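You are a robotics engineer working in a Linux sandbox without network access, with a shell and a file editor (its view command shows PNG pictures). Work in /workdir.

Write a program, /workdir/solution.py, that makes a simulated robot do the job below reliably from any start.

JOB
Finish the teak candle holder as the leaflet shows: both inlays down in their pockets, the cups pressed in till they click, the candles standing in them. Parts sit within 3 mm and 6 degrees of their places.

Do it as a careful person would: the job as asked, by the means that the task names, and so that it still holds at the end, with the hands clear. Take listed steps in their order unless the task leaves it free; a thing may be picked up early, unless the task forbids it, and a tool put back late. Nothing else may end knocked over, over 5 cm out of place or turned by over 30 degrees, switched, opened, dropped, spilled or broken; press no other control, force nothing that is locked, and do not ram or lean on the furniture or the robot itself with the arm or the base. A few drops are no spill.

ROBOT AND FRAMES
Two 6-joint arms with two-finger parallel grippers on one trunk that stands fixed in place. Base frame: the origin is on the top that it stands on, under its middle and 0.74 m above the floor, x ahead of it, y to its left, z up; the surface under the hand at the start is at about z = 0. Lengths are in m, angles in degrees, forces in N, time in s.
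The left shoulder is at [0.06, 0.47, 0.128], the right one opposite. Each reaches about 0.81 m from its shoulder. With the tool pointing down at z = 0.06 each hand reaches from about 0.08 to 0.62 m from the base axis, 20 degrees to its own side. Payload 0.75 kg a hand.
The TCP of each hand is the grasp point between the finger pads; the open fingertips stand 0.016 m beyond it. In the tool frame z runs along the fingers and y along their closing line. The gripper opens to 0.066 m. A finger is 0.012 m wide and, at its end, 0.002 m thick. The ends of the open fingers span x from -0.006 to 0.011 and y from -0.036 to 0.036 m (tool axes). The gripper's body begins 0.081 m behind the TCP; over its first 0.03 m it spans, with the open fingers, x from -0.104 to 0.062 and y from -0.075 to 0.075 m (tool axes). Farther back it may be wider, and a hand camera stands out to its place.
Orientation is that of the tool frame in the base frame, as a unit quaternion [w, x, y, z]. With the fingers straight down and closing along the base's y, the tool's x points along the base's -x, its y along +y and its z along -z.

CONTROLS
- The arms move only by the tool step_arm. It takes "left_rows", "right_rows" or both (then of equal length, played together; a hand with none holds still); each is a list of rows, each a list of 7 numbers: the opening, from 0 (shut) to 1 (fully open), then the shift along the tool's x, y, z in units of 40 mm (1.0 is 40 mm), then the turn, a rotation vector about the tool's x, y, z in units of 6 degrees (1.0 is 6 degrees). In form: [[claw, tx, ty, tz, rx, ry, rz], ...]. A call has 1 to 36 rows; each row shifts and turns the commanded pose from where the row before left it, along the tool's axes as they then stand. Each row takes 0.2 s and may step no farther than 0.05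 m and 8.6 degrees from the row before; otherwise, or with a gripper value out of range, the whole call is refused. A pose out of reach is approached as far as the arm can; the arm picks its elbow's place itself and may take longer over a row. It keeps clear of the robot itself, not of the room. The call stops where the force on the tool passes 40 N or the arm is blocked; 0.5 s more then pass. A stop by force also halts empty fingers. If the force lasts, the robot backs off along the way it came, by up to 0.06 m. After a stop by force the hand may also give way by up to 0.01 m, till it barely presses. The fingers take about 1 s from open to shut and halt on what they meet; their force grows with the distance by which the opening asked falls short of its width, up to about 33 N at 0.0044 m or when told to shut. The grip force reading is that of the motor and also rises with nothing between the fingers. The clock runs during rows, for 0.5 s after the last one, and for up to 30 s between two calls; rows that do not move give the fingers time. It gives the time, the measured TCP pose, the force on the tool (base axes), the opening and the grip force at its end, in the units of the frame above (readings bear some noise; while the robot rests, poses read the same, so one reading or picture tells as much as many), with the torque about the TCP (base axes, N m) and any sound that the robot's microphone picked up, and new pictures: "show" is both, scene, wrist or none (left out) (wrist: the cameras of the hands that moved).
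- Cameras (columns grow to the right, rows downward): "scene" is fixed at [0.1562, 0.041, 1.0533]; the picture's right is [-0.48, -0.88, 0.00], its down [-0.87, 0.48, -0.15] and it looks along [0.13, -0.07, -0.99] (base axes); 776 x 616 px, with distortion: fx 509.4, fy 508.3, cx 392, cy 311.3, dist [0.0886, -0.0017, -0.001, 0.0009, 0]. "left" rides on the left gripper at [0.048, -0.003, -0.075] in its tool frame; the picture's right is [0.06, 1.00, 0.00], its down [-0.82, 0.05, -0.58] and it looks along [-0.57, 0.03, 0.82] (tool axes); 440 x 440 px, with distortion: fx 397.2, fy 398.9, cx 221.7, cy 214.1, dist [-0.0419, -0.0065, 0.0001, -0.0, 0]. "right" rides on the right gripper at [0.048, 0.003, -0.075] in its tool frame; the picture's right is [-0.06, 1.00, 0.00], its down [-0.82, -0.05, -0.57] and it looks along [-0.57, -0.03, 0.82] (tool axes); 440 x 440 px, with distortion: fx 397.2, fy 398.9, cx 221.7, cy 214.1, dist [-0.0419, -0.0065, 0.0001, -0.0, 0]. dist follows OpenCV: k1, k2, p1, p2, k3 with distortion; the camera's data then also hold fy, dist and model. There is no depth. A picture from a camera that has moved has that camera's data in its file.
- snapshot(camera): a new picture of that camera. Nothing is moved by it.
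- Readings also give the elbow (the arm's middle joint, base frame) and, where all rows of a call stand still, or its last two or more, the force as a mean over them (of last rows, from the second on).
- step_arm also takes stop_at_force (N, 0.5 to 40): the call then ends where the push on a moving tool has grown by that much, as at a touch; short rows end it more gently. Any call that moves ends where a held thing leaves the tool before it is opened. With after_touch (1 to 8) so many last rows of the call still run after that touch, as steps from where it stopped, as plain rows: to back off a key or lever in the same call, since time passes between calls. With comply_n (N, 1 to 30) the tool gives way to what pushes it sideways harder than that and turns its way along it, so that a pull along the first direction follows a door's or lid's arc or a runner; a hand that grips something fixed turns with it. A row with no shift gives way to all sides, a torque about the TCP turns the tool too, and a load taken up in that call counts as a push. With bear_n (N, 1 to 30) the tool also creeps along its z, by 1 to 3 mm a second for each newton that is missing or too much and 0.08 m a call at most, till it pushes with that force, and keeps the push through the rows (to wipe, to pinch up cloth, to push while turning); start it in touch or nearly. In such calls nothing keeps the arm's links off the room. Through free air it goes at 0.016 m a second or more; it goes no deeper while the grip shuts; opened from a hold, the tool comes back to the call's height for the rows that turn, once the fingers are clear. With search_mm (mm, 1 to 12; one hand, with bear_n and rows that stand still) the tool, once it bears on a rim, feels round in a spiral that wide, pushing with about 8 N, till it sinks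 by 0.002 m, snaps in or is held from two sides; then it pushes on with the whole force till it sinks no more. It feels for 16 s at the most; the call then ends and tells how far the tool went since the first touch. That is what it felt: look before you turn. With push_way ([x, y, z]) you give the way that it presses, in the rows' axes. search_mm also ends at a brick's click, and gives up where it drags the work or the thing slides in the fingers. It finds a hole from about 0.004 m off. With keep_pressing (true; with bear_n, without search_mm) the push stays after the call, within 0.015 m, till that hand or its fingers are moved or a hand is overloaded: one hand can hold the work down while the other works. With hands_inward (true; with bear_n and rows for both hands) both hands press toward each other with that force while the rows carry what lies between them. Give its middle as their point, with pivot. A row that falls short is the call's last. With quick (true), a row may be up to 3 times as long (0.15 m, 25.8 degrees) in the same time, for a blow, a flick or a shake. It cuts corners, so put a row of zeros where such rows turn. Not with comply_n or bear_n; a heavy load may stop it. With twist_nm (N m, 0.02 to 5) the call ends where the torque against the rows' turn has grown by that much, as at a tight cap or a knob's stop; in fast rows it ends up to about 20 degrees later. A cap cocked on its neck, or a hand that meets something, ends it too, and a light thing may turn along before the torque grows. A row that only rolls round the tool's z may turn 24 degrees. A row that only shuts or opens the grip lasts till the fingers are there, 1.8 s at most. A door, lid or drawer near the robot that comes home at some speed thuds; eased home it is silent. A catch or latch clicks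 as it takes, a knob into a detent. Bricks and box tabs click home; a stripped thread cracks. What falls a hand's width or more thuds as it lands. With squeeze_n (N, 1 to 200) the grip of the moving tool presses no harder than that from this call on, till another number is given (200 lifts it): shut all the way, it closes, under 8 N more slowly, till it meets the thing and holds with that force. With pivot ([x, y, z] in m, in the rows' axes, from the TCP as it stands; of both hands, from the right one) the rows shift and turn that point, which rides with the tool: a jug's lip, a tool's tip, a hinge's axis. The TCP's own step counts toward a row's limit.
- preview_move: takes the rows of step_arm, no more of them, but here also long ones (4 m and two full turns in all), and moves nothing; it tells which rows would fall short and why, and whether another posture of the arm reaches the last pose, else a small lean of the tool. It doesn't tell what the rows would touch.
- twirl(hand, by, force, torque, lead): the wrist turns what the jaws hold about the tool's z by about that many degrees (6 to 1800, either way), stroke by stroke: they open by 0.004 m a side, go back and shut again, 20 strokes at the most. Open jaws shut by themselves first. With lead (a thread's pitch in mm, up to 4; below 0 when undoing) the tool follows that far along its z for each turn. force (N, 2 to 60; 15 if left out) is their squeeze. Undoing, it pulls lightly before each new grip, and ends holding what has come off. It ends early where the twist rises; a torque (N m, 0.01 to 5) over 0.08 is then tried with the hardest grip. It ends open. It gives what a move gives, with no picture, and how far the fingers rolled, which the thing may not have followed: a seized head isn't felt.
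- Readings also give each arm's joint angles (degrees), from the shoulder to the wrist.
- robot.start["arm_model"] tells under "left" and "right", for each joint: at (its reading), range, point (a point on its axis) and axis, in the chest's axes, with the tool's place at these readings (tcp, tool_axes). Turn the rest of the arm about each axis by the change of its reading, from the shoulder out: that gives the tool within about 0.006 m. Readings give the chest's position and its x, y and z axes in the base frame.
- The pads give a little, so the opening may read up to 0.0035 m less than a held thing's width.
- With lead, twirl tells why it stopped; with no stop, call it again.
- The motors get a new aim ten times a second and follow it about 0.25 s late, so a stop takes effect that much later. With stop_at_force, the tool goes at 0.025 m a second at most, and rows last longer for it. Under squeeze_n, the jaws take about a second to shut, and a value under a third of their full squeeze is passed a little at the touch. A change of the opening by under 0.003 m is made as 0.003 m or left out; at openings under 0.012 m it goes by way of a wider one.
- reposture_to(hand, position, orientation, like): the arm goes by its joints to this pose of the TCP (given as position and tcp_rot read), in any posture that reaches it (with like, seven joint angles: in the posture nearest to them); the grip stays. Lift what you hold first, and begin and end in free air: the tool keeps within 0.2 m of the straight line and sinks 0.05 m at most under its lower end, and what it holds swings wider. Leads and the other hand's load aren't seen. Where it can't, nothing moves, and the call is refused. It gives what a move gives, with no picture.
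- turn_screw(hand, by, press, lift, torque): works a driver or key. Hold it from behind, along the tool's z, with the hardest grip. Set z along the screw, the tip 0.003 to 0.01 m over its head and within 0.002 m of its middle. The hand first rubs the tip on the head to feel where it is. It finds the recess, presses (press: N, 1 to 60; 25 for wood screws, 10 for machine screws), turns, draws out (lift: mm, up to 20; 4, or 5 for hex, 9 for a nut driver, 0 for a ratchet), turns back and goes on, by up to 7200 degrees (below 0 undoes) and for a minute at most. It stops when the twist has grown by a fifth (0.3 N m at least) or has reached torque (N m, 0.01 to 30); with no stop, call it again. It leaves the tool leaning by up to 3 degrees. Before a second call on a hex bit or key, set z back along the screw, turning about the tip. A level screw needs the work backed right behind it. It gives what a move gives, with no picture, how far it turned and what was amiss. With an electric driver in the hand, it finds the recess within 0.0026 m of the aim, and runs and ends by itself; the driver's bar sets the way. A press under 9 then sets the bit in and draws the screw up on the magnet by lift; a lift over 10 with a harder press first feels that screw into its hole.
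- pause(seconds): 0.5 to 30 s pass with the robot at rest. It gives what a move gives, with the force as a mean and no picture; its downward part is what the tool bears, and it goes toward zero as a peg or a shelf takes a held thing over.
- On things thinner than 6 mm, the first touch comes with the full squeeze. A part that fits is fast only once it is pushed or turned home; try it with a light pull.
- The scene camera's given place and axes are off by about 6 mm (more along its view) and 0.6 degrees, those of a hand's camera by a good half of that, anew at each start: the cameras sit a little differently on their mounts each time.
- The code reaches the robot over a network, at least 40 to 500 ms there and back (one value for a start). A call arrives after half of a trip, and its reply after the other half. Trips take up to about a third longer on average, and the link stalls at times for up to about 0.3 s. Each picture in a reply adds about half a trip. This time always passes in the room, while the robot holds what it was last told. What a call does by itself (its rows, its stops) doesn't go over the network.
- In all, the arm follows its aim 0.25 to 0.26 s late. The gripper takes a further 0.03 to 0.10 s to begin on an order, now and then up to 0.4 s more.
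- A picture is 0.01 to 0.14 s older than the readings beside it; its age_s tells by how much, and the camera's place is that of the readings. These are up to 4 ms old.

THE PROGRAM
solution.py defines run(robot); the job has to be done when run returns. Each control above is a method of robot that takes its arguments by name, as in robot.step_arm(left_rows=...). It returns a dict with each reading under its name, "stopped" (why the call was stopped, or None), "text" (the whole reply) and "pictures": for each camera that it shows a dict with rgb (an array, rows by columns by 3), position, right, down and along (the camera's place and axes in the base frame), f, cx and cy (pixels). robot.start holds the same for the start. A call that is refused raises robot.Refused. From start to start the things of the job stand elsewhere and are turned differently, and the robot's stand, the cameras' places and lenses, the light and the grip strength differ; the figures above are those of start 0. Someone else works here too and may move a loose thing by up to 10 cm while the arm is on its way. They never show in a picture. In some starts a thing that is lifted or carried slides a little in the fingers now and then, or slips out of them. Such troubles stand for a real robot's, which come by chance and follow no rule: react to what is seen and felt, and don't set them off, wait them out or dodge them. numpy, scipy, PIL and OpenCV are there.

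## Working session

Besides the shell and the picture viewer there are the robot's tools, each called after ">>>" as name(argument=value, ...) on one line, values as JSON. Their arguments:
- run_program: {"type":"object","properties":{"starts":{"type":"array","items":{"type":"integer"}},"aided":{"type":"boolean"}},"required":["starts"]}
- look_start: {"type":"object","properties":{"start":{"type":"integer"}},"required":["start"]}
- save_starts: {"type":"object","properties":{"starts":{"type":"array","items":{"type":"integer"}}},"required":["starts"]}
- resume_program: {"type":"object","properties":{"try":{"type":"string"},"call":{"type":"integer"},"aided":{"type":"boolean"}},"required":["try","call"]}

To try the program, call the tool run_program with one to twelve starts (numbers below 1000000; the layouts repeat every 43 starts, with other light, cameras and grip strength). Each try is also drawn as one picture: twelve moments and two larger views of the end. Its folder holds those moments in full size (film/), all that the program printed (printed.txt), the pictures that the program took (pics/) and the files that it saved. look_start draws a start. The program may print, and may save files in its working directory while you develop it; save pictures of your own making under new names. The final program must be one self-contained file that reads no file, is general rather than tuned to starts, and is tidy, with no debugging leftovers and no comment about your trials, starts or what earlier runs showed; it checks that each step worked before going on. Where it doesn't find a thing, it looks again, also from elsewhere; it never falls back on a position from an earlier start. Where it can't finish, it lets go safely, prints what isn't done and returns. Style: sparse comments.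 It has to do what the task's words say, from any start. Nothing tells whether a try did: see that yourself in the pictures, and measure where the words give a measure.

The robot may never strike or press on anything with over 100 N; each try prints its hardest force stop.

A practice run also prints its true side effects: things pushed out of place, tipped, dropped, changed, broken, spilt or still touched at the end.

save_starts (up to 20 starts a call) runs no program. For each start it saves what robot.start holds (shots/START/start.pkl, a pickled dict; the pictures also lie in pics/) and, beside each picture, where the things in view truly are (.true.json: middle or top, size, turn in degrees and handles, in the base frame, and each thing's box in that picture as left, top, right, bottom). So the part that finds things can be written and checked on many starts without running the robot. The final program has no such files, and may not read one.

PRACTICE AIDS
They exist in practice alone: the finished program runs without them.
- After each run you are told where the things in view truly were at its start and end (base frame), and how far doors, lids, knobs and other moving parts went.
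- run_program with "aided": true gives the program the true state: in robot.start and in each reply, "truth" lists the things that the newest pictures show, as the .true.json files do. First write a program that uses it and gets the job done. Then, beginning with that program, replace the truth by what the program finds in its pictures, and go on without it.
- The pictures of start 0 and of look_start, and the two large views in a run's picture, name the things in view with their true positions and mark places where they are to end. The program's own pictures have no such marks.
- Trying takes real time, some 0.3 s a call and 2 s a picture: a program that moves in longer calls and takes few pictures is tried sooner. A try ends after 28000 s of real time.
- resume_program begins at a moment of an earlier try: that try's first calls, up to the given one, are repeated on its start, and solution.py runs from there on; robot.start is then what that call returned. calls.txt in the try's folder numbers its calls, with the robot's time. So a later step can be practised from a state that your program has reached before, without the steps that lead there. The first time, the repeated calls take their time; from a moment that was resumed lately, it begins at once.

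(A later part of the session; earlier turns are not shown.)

View /workdir/pics/f282.png

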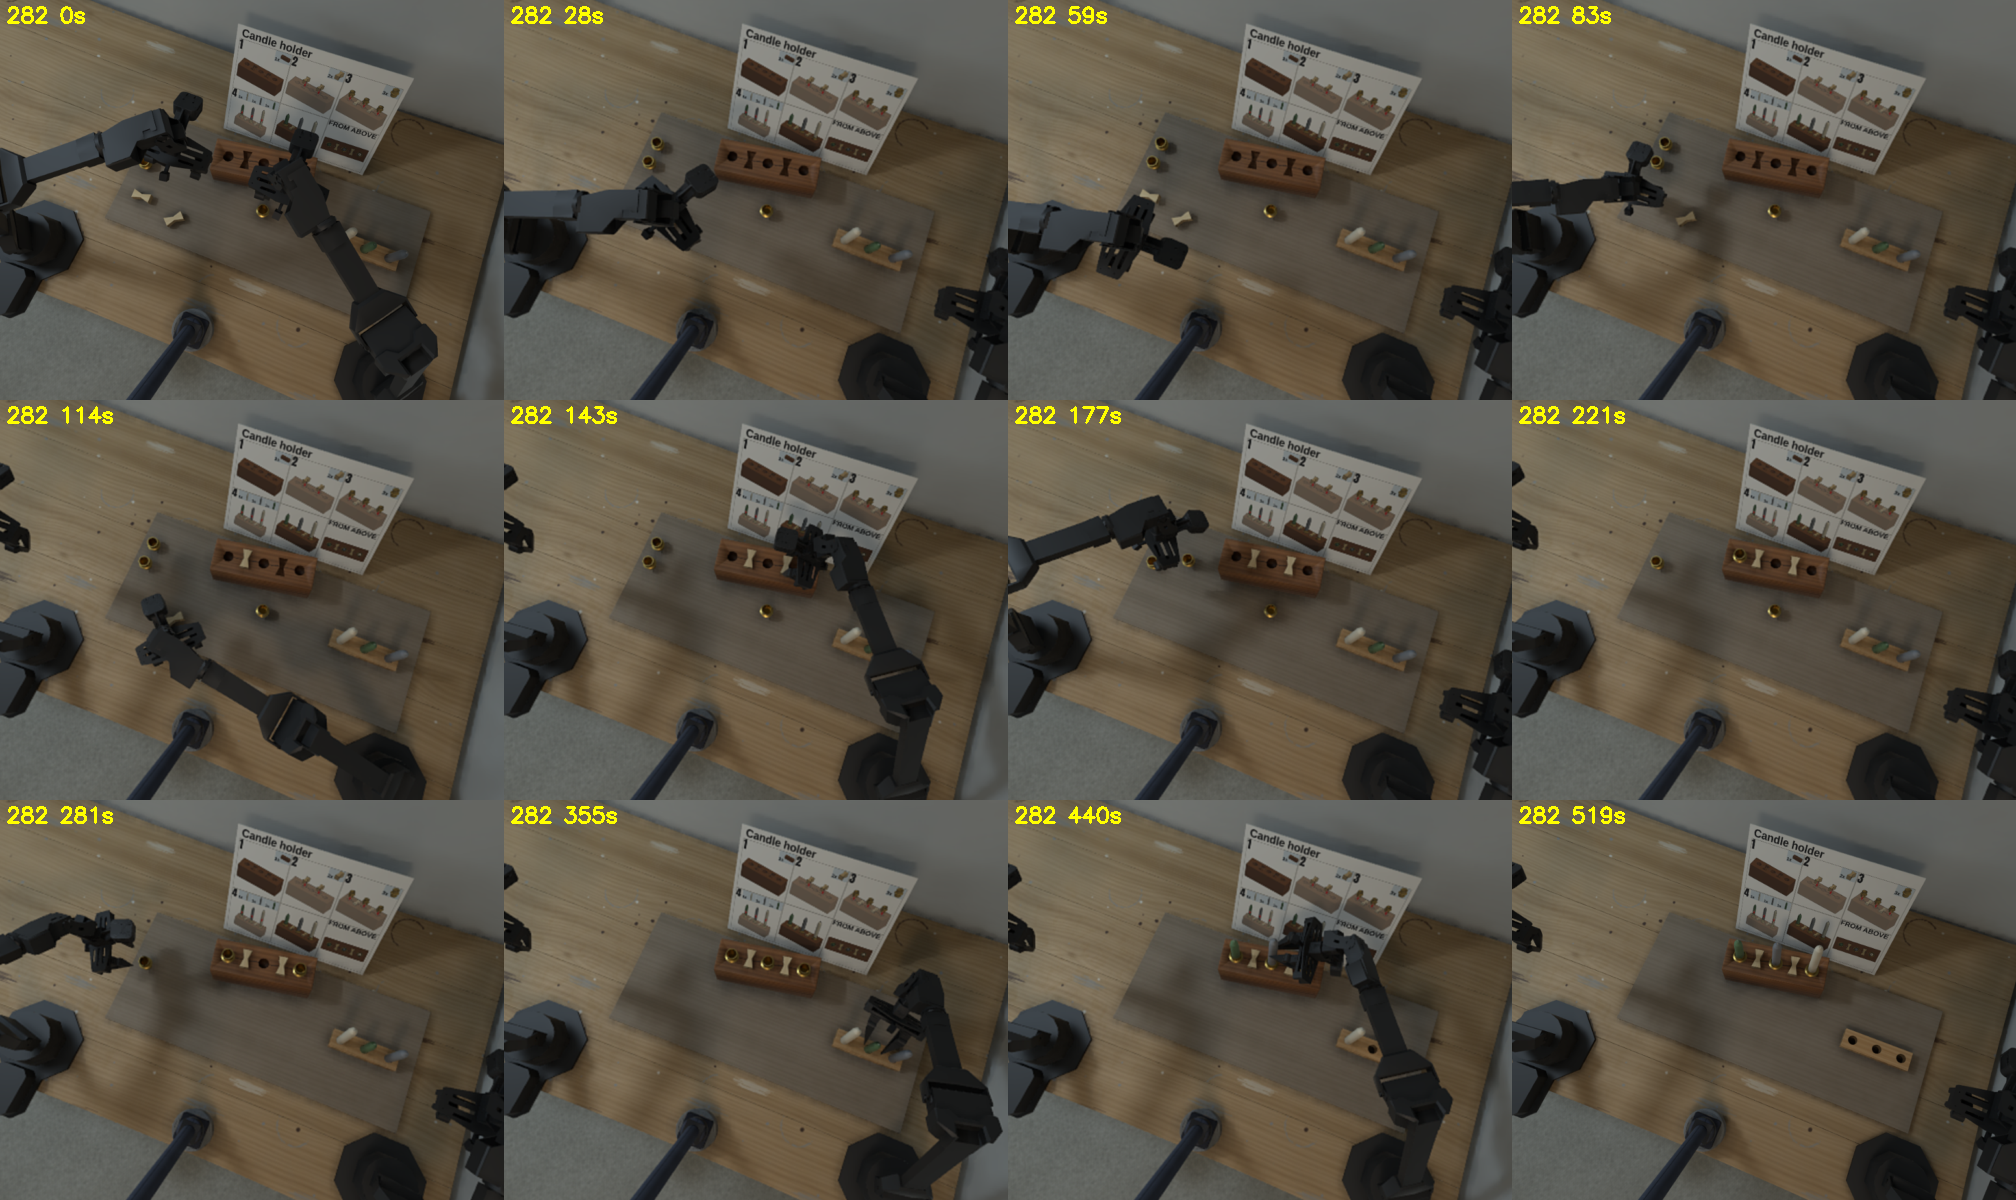

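View /workdir/pics/f285.png

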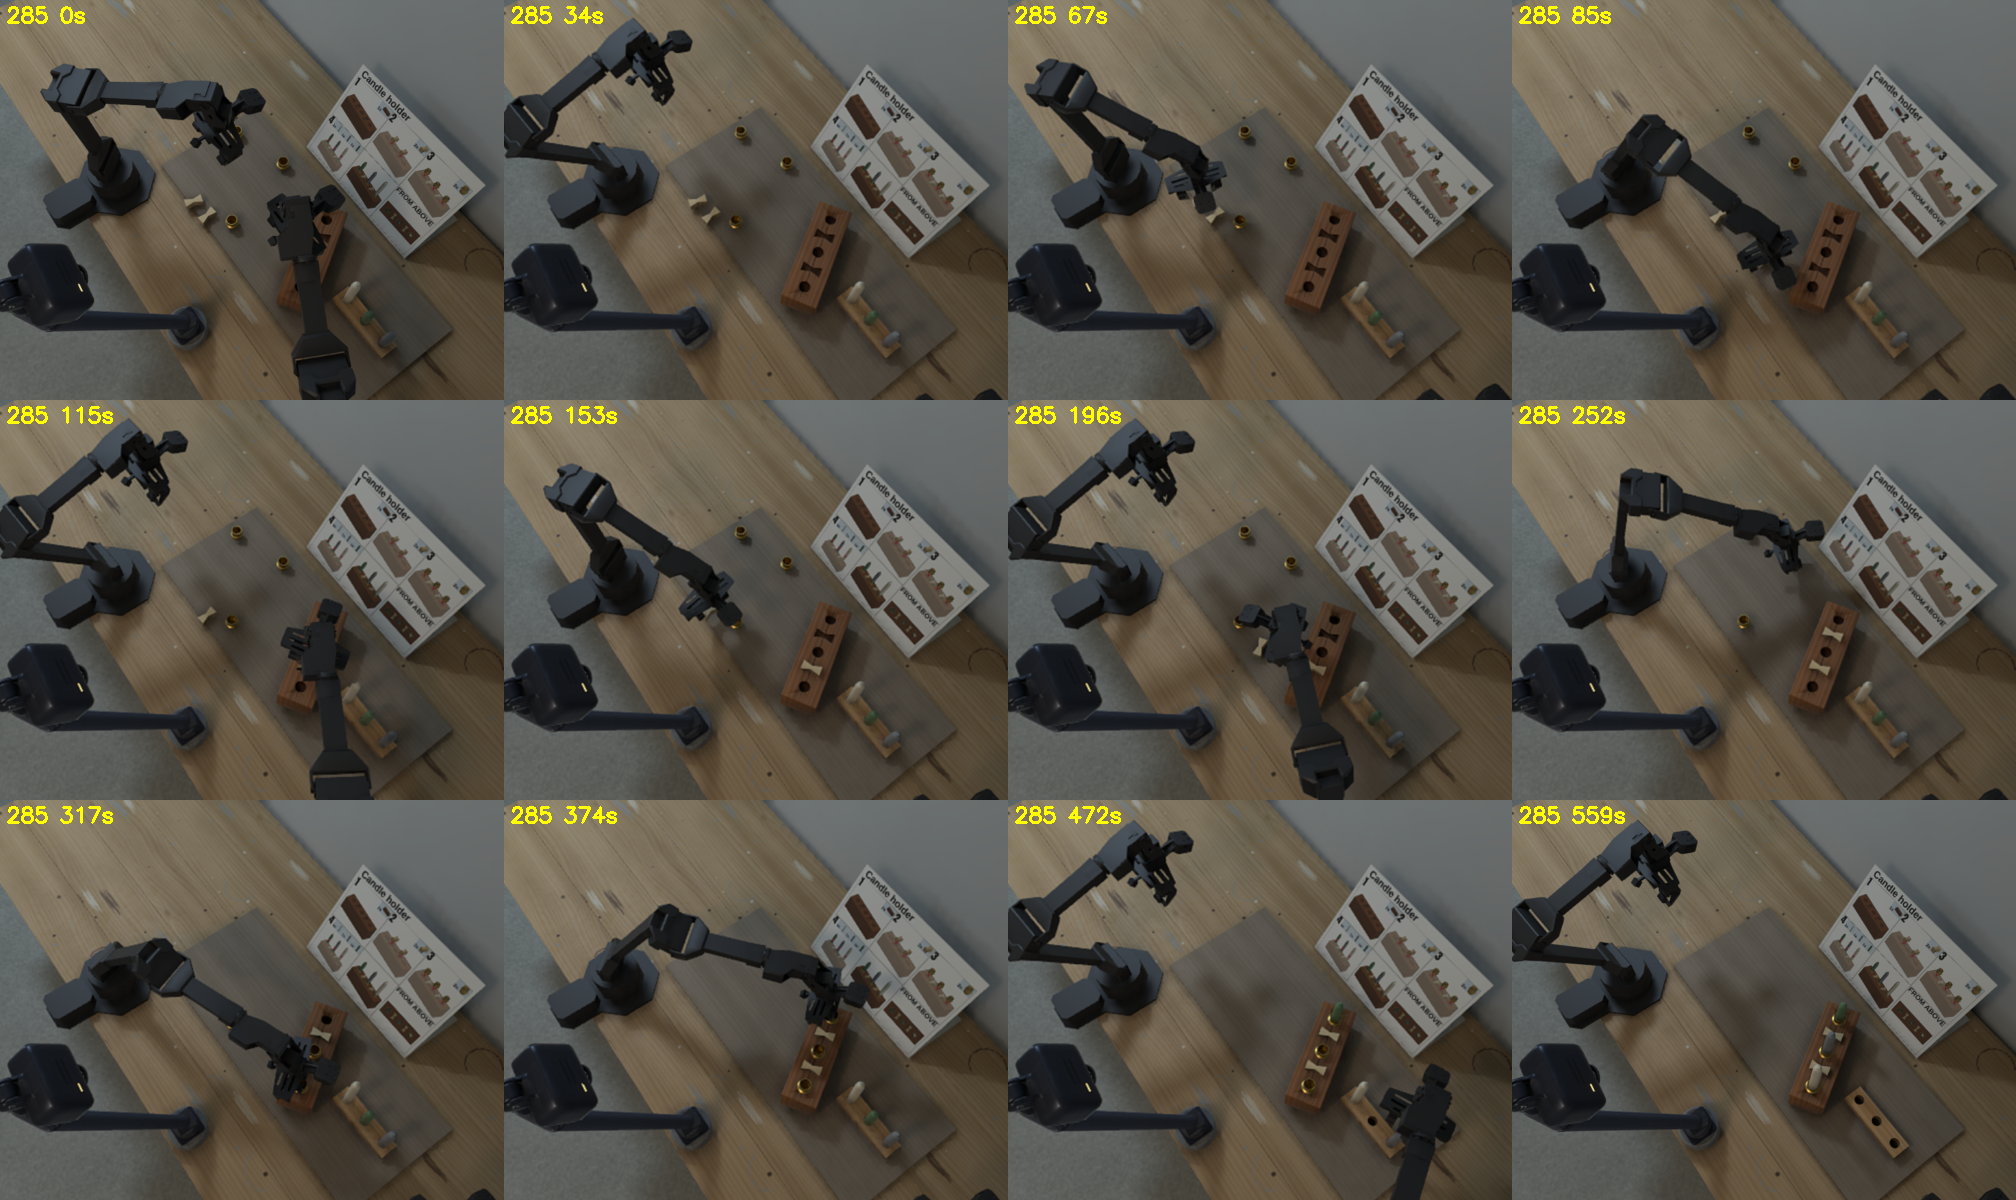

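View /workdir/pics/f287.png

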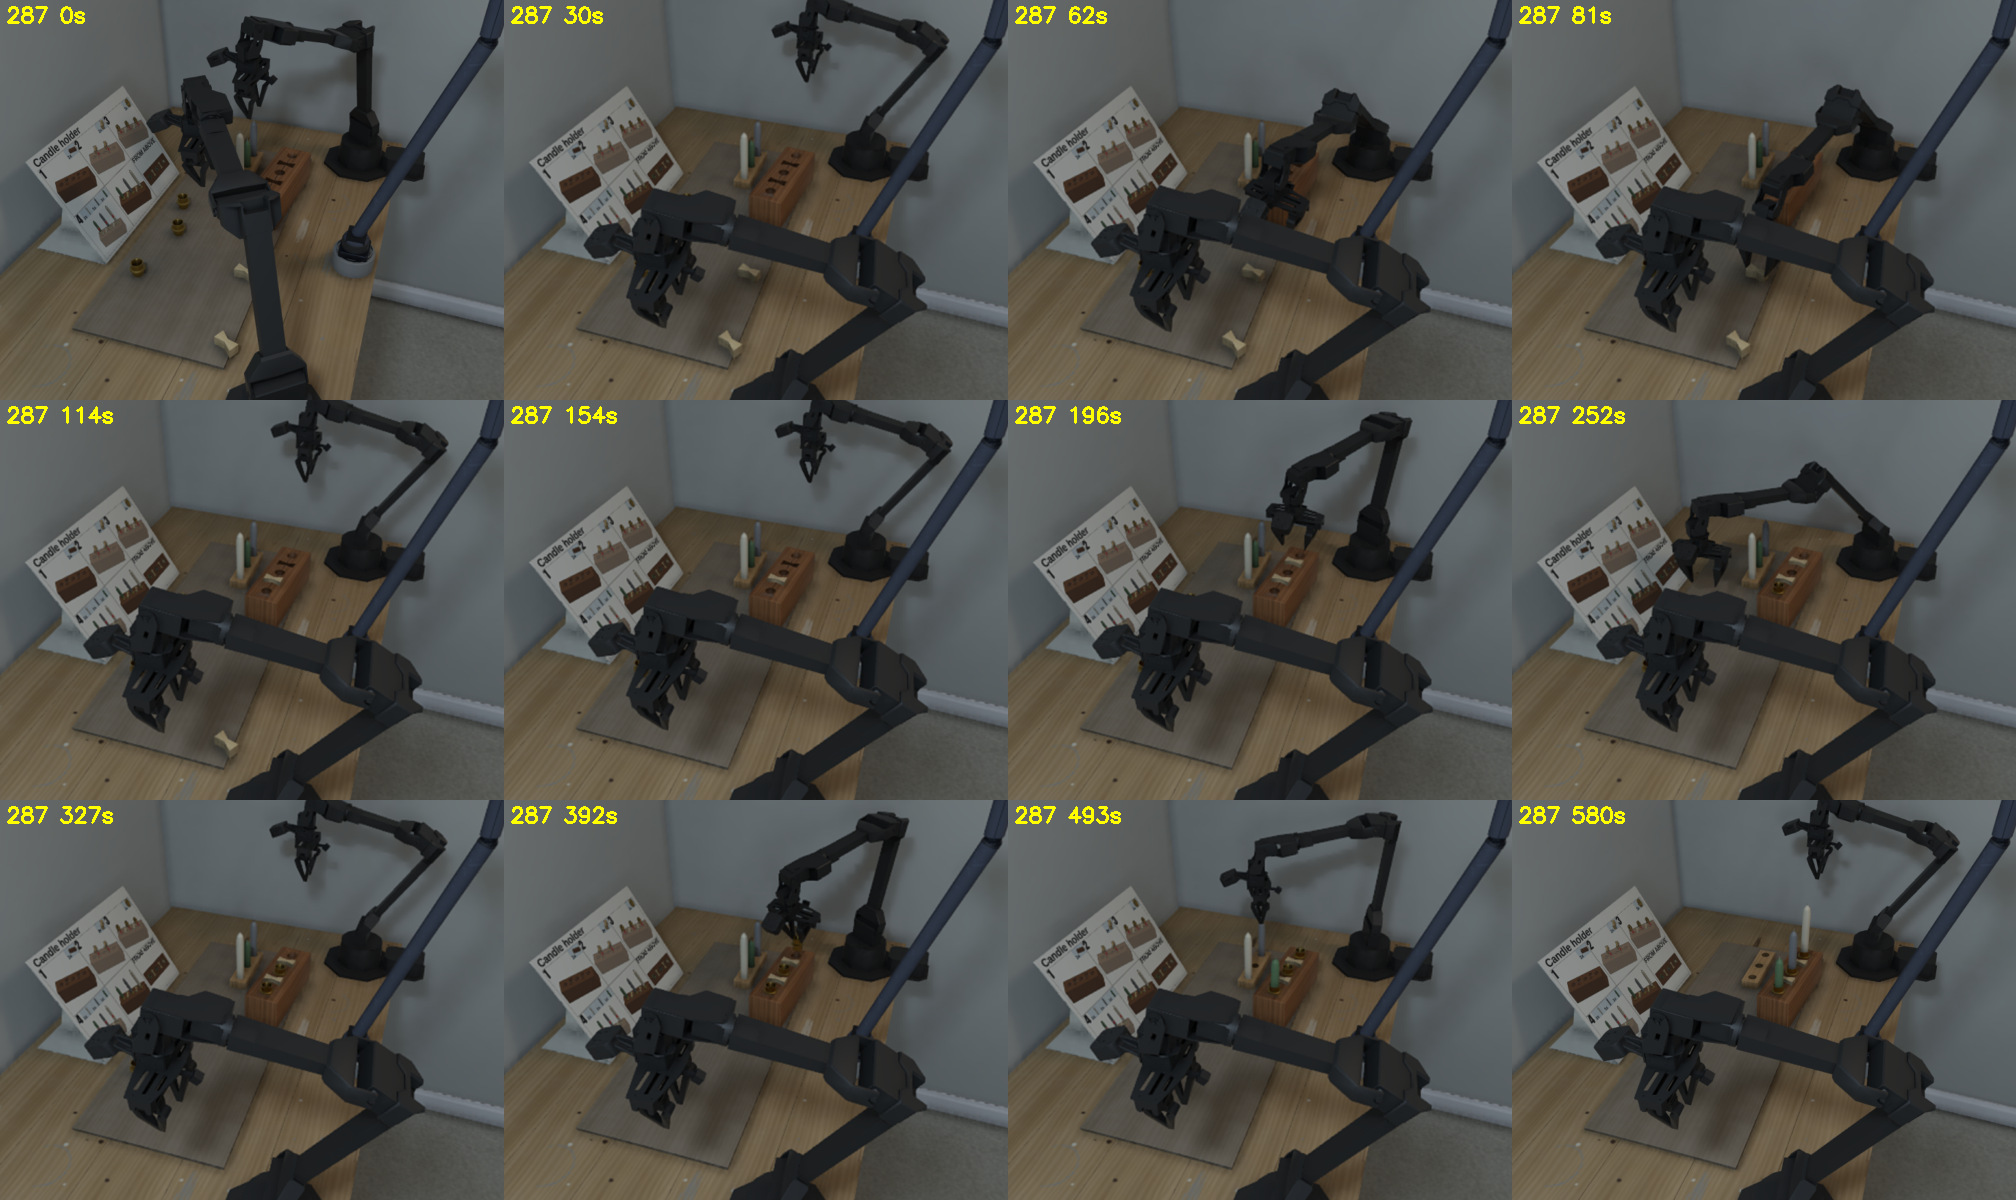

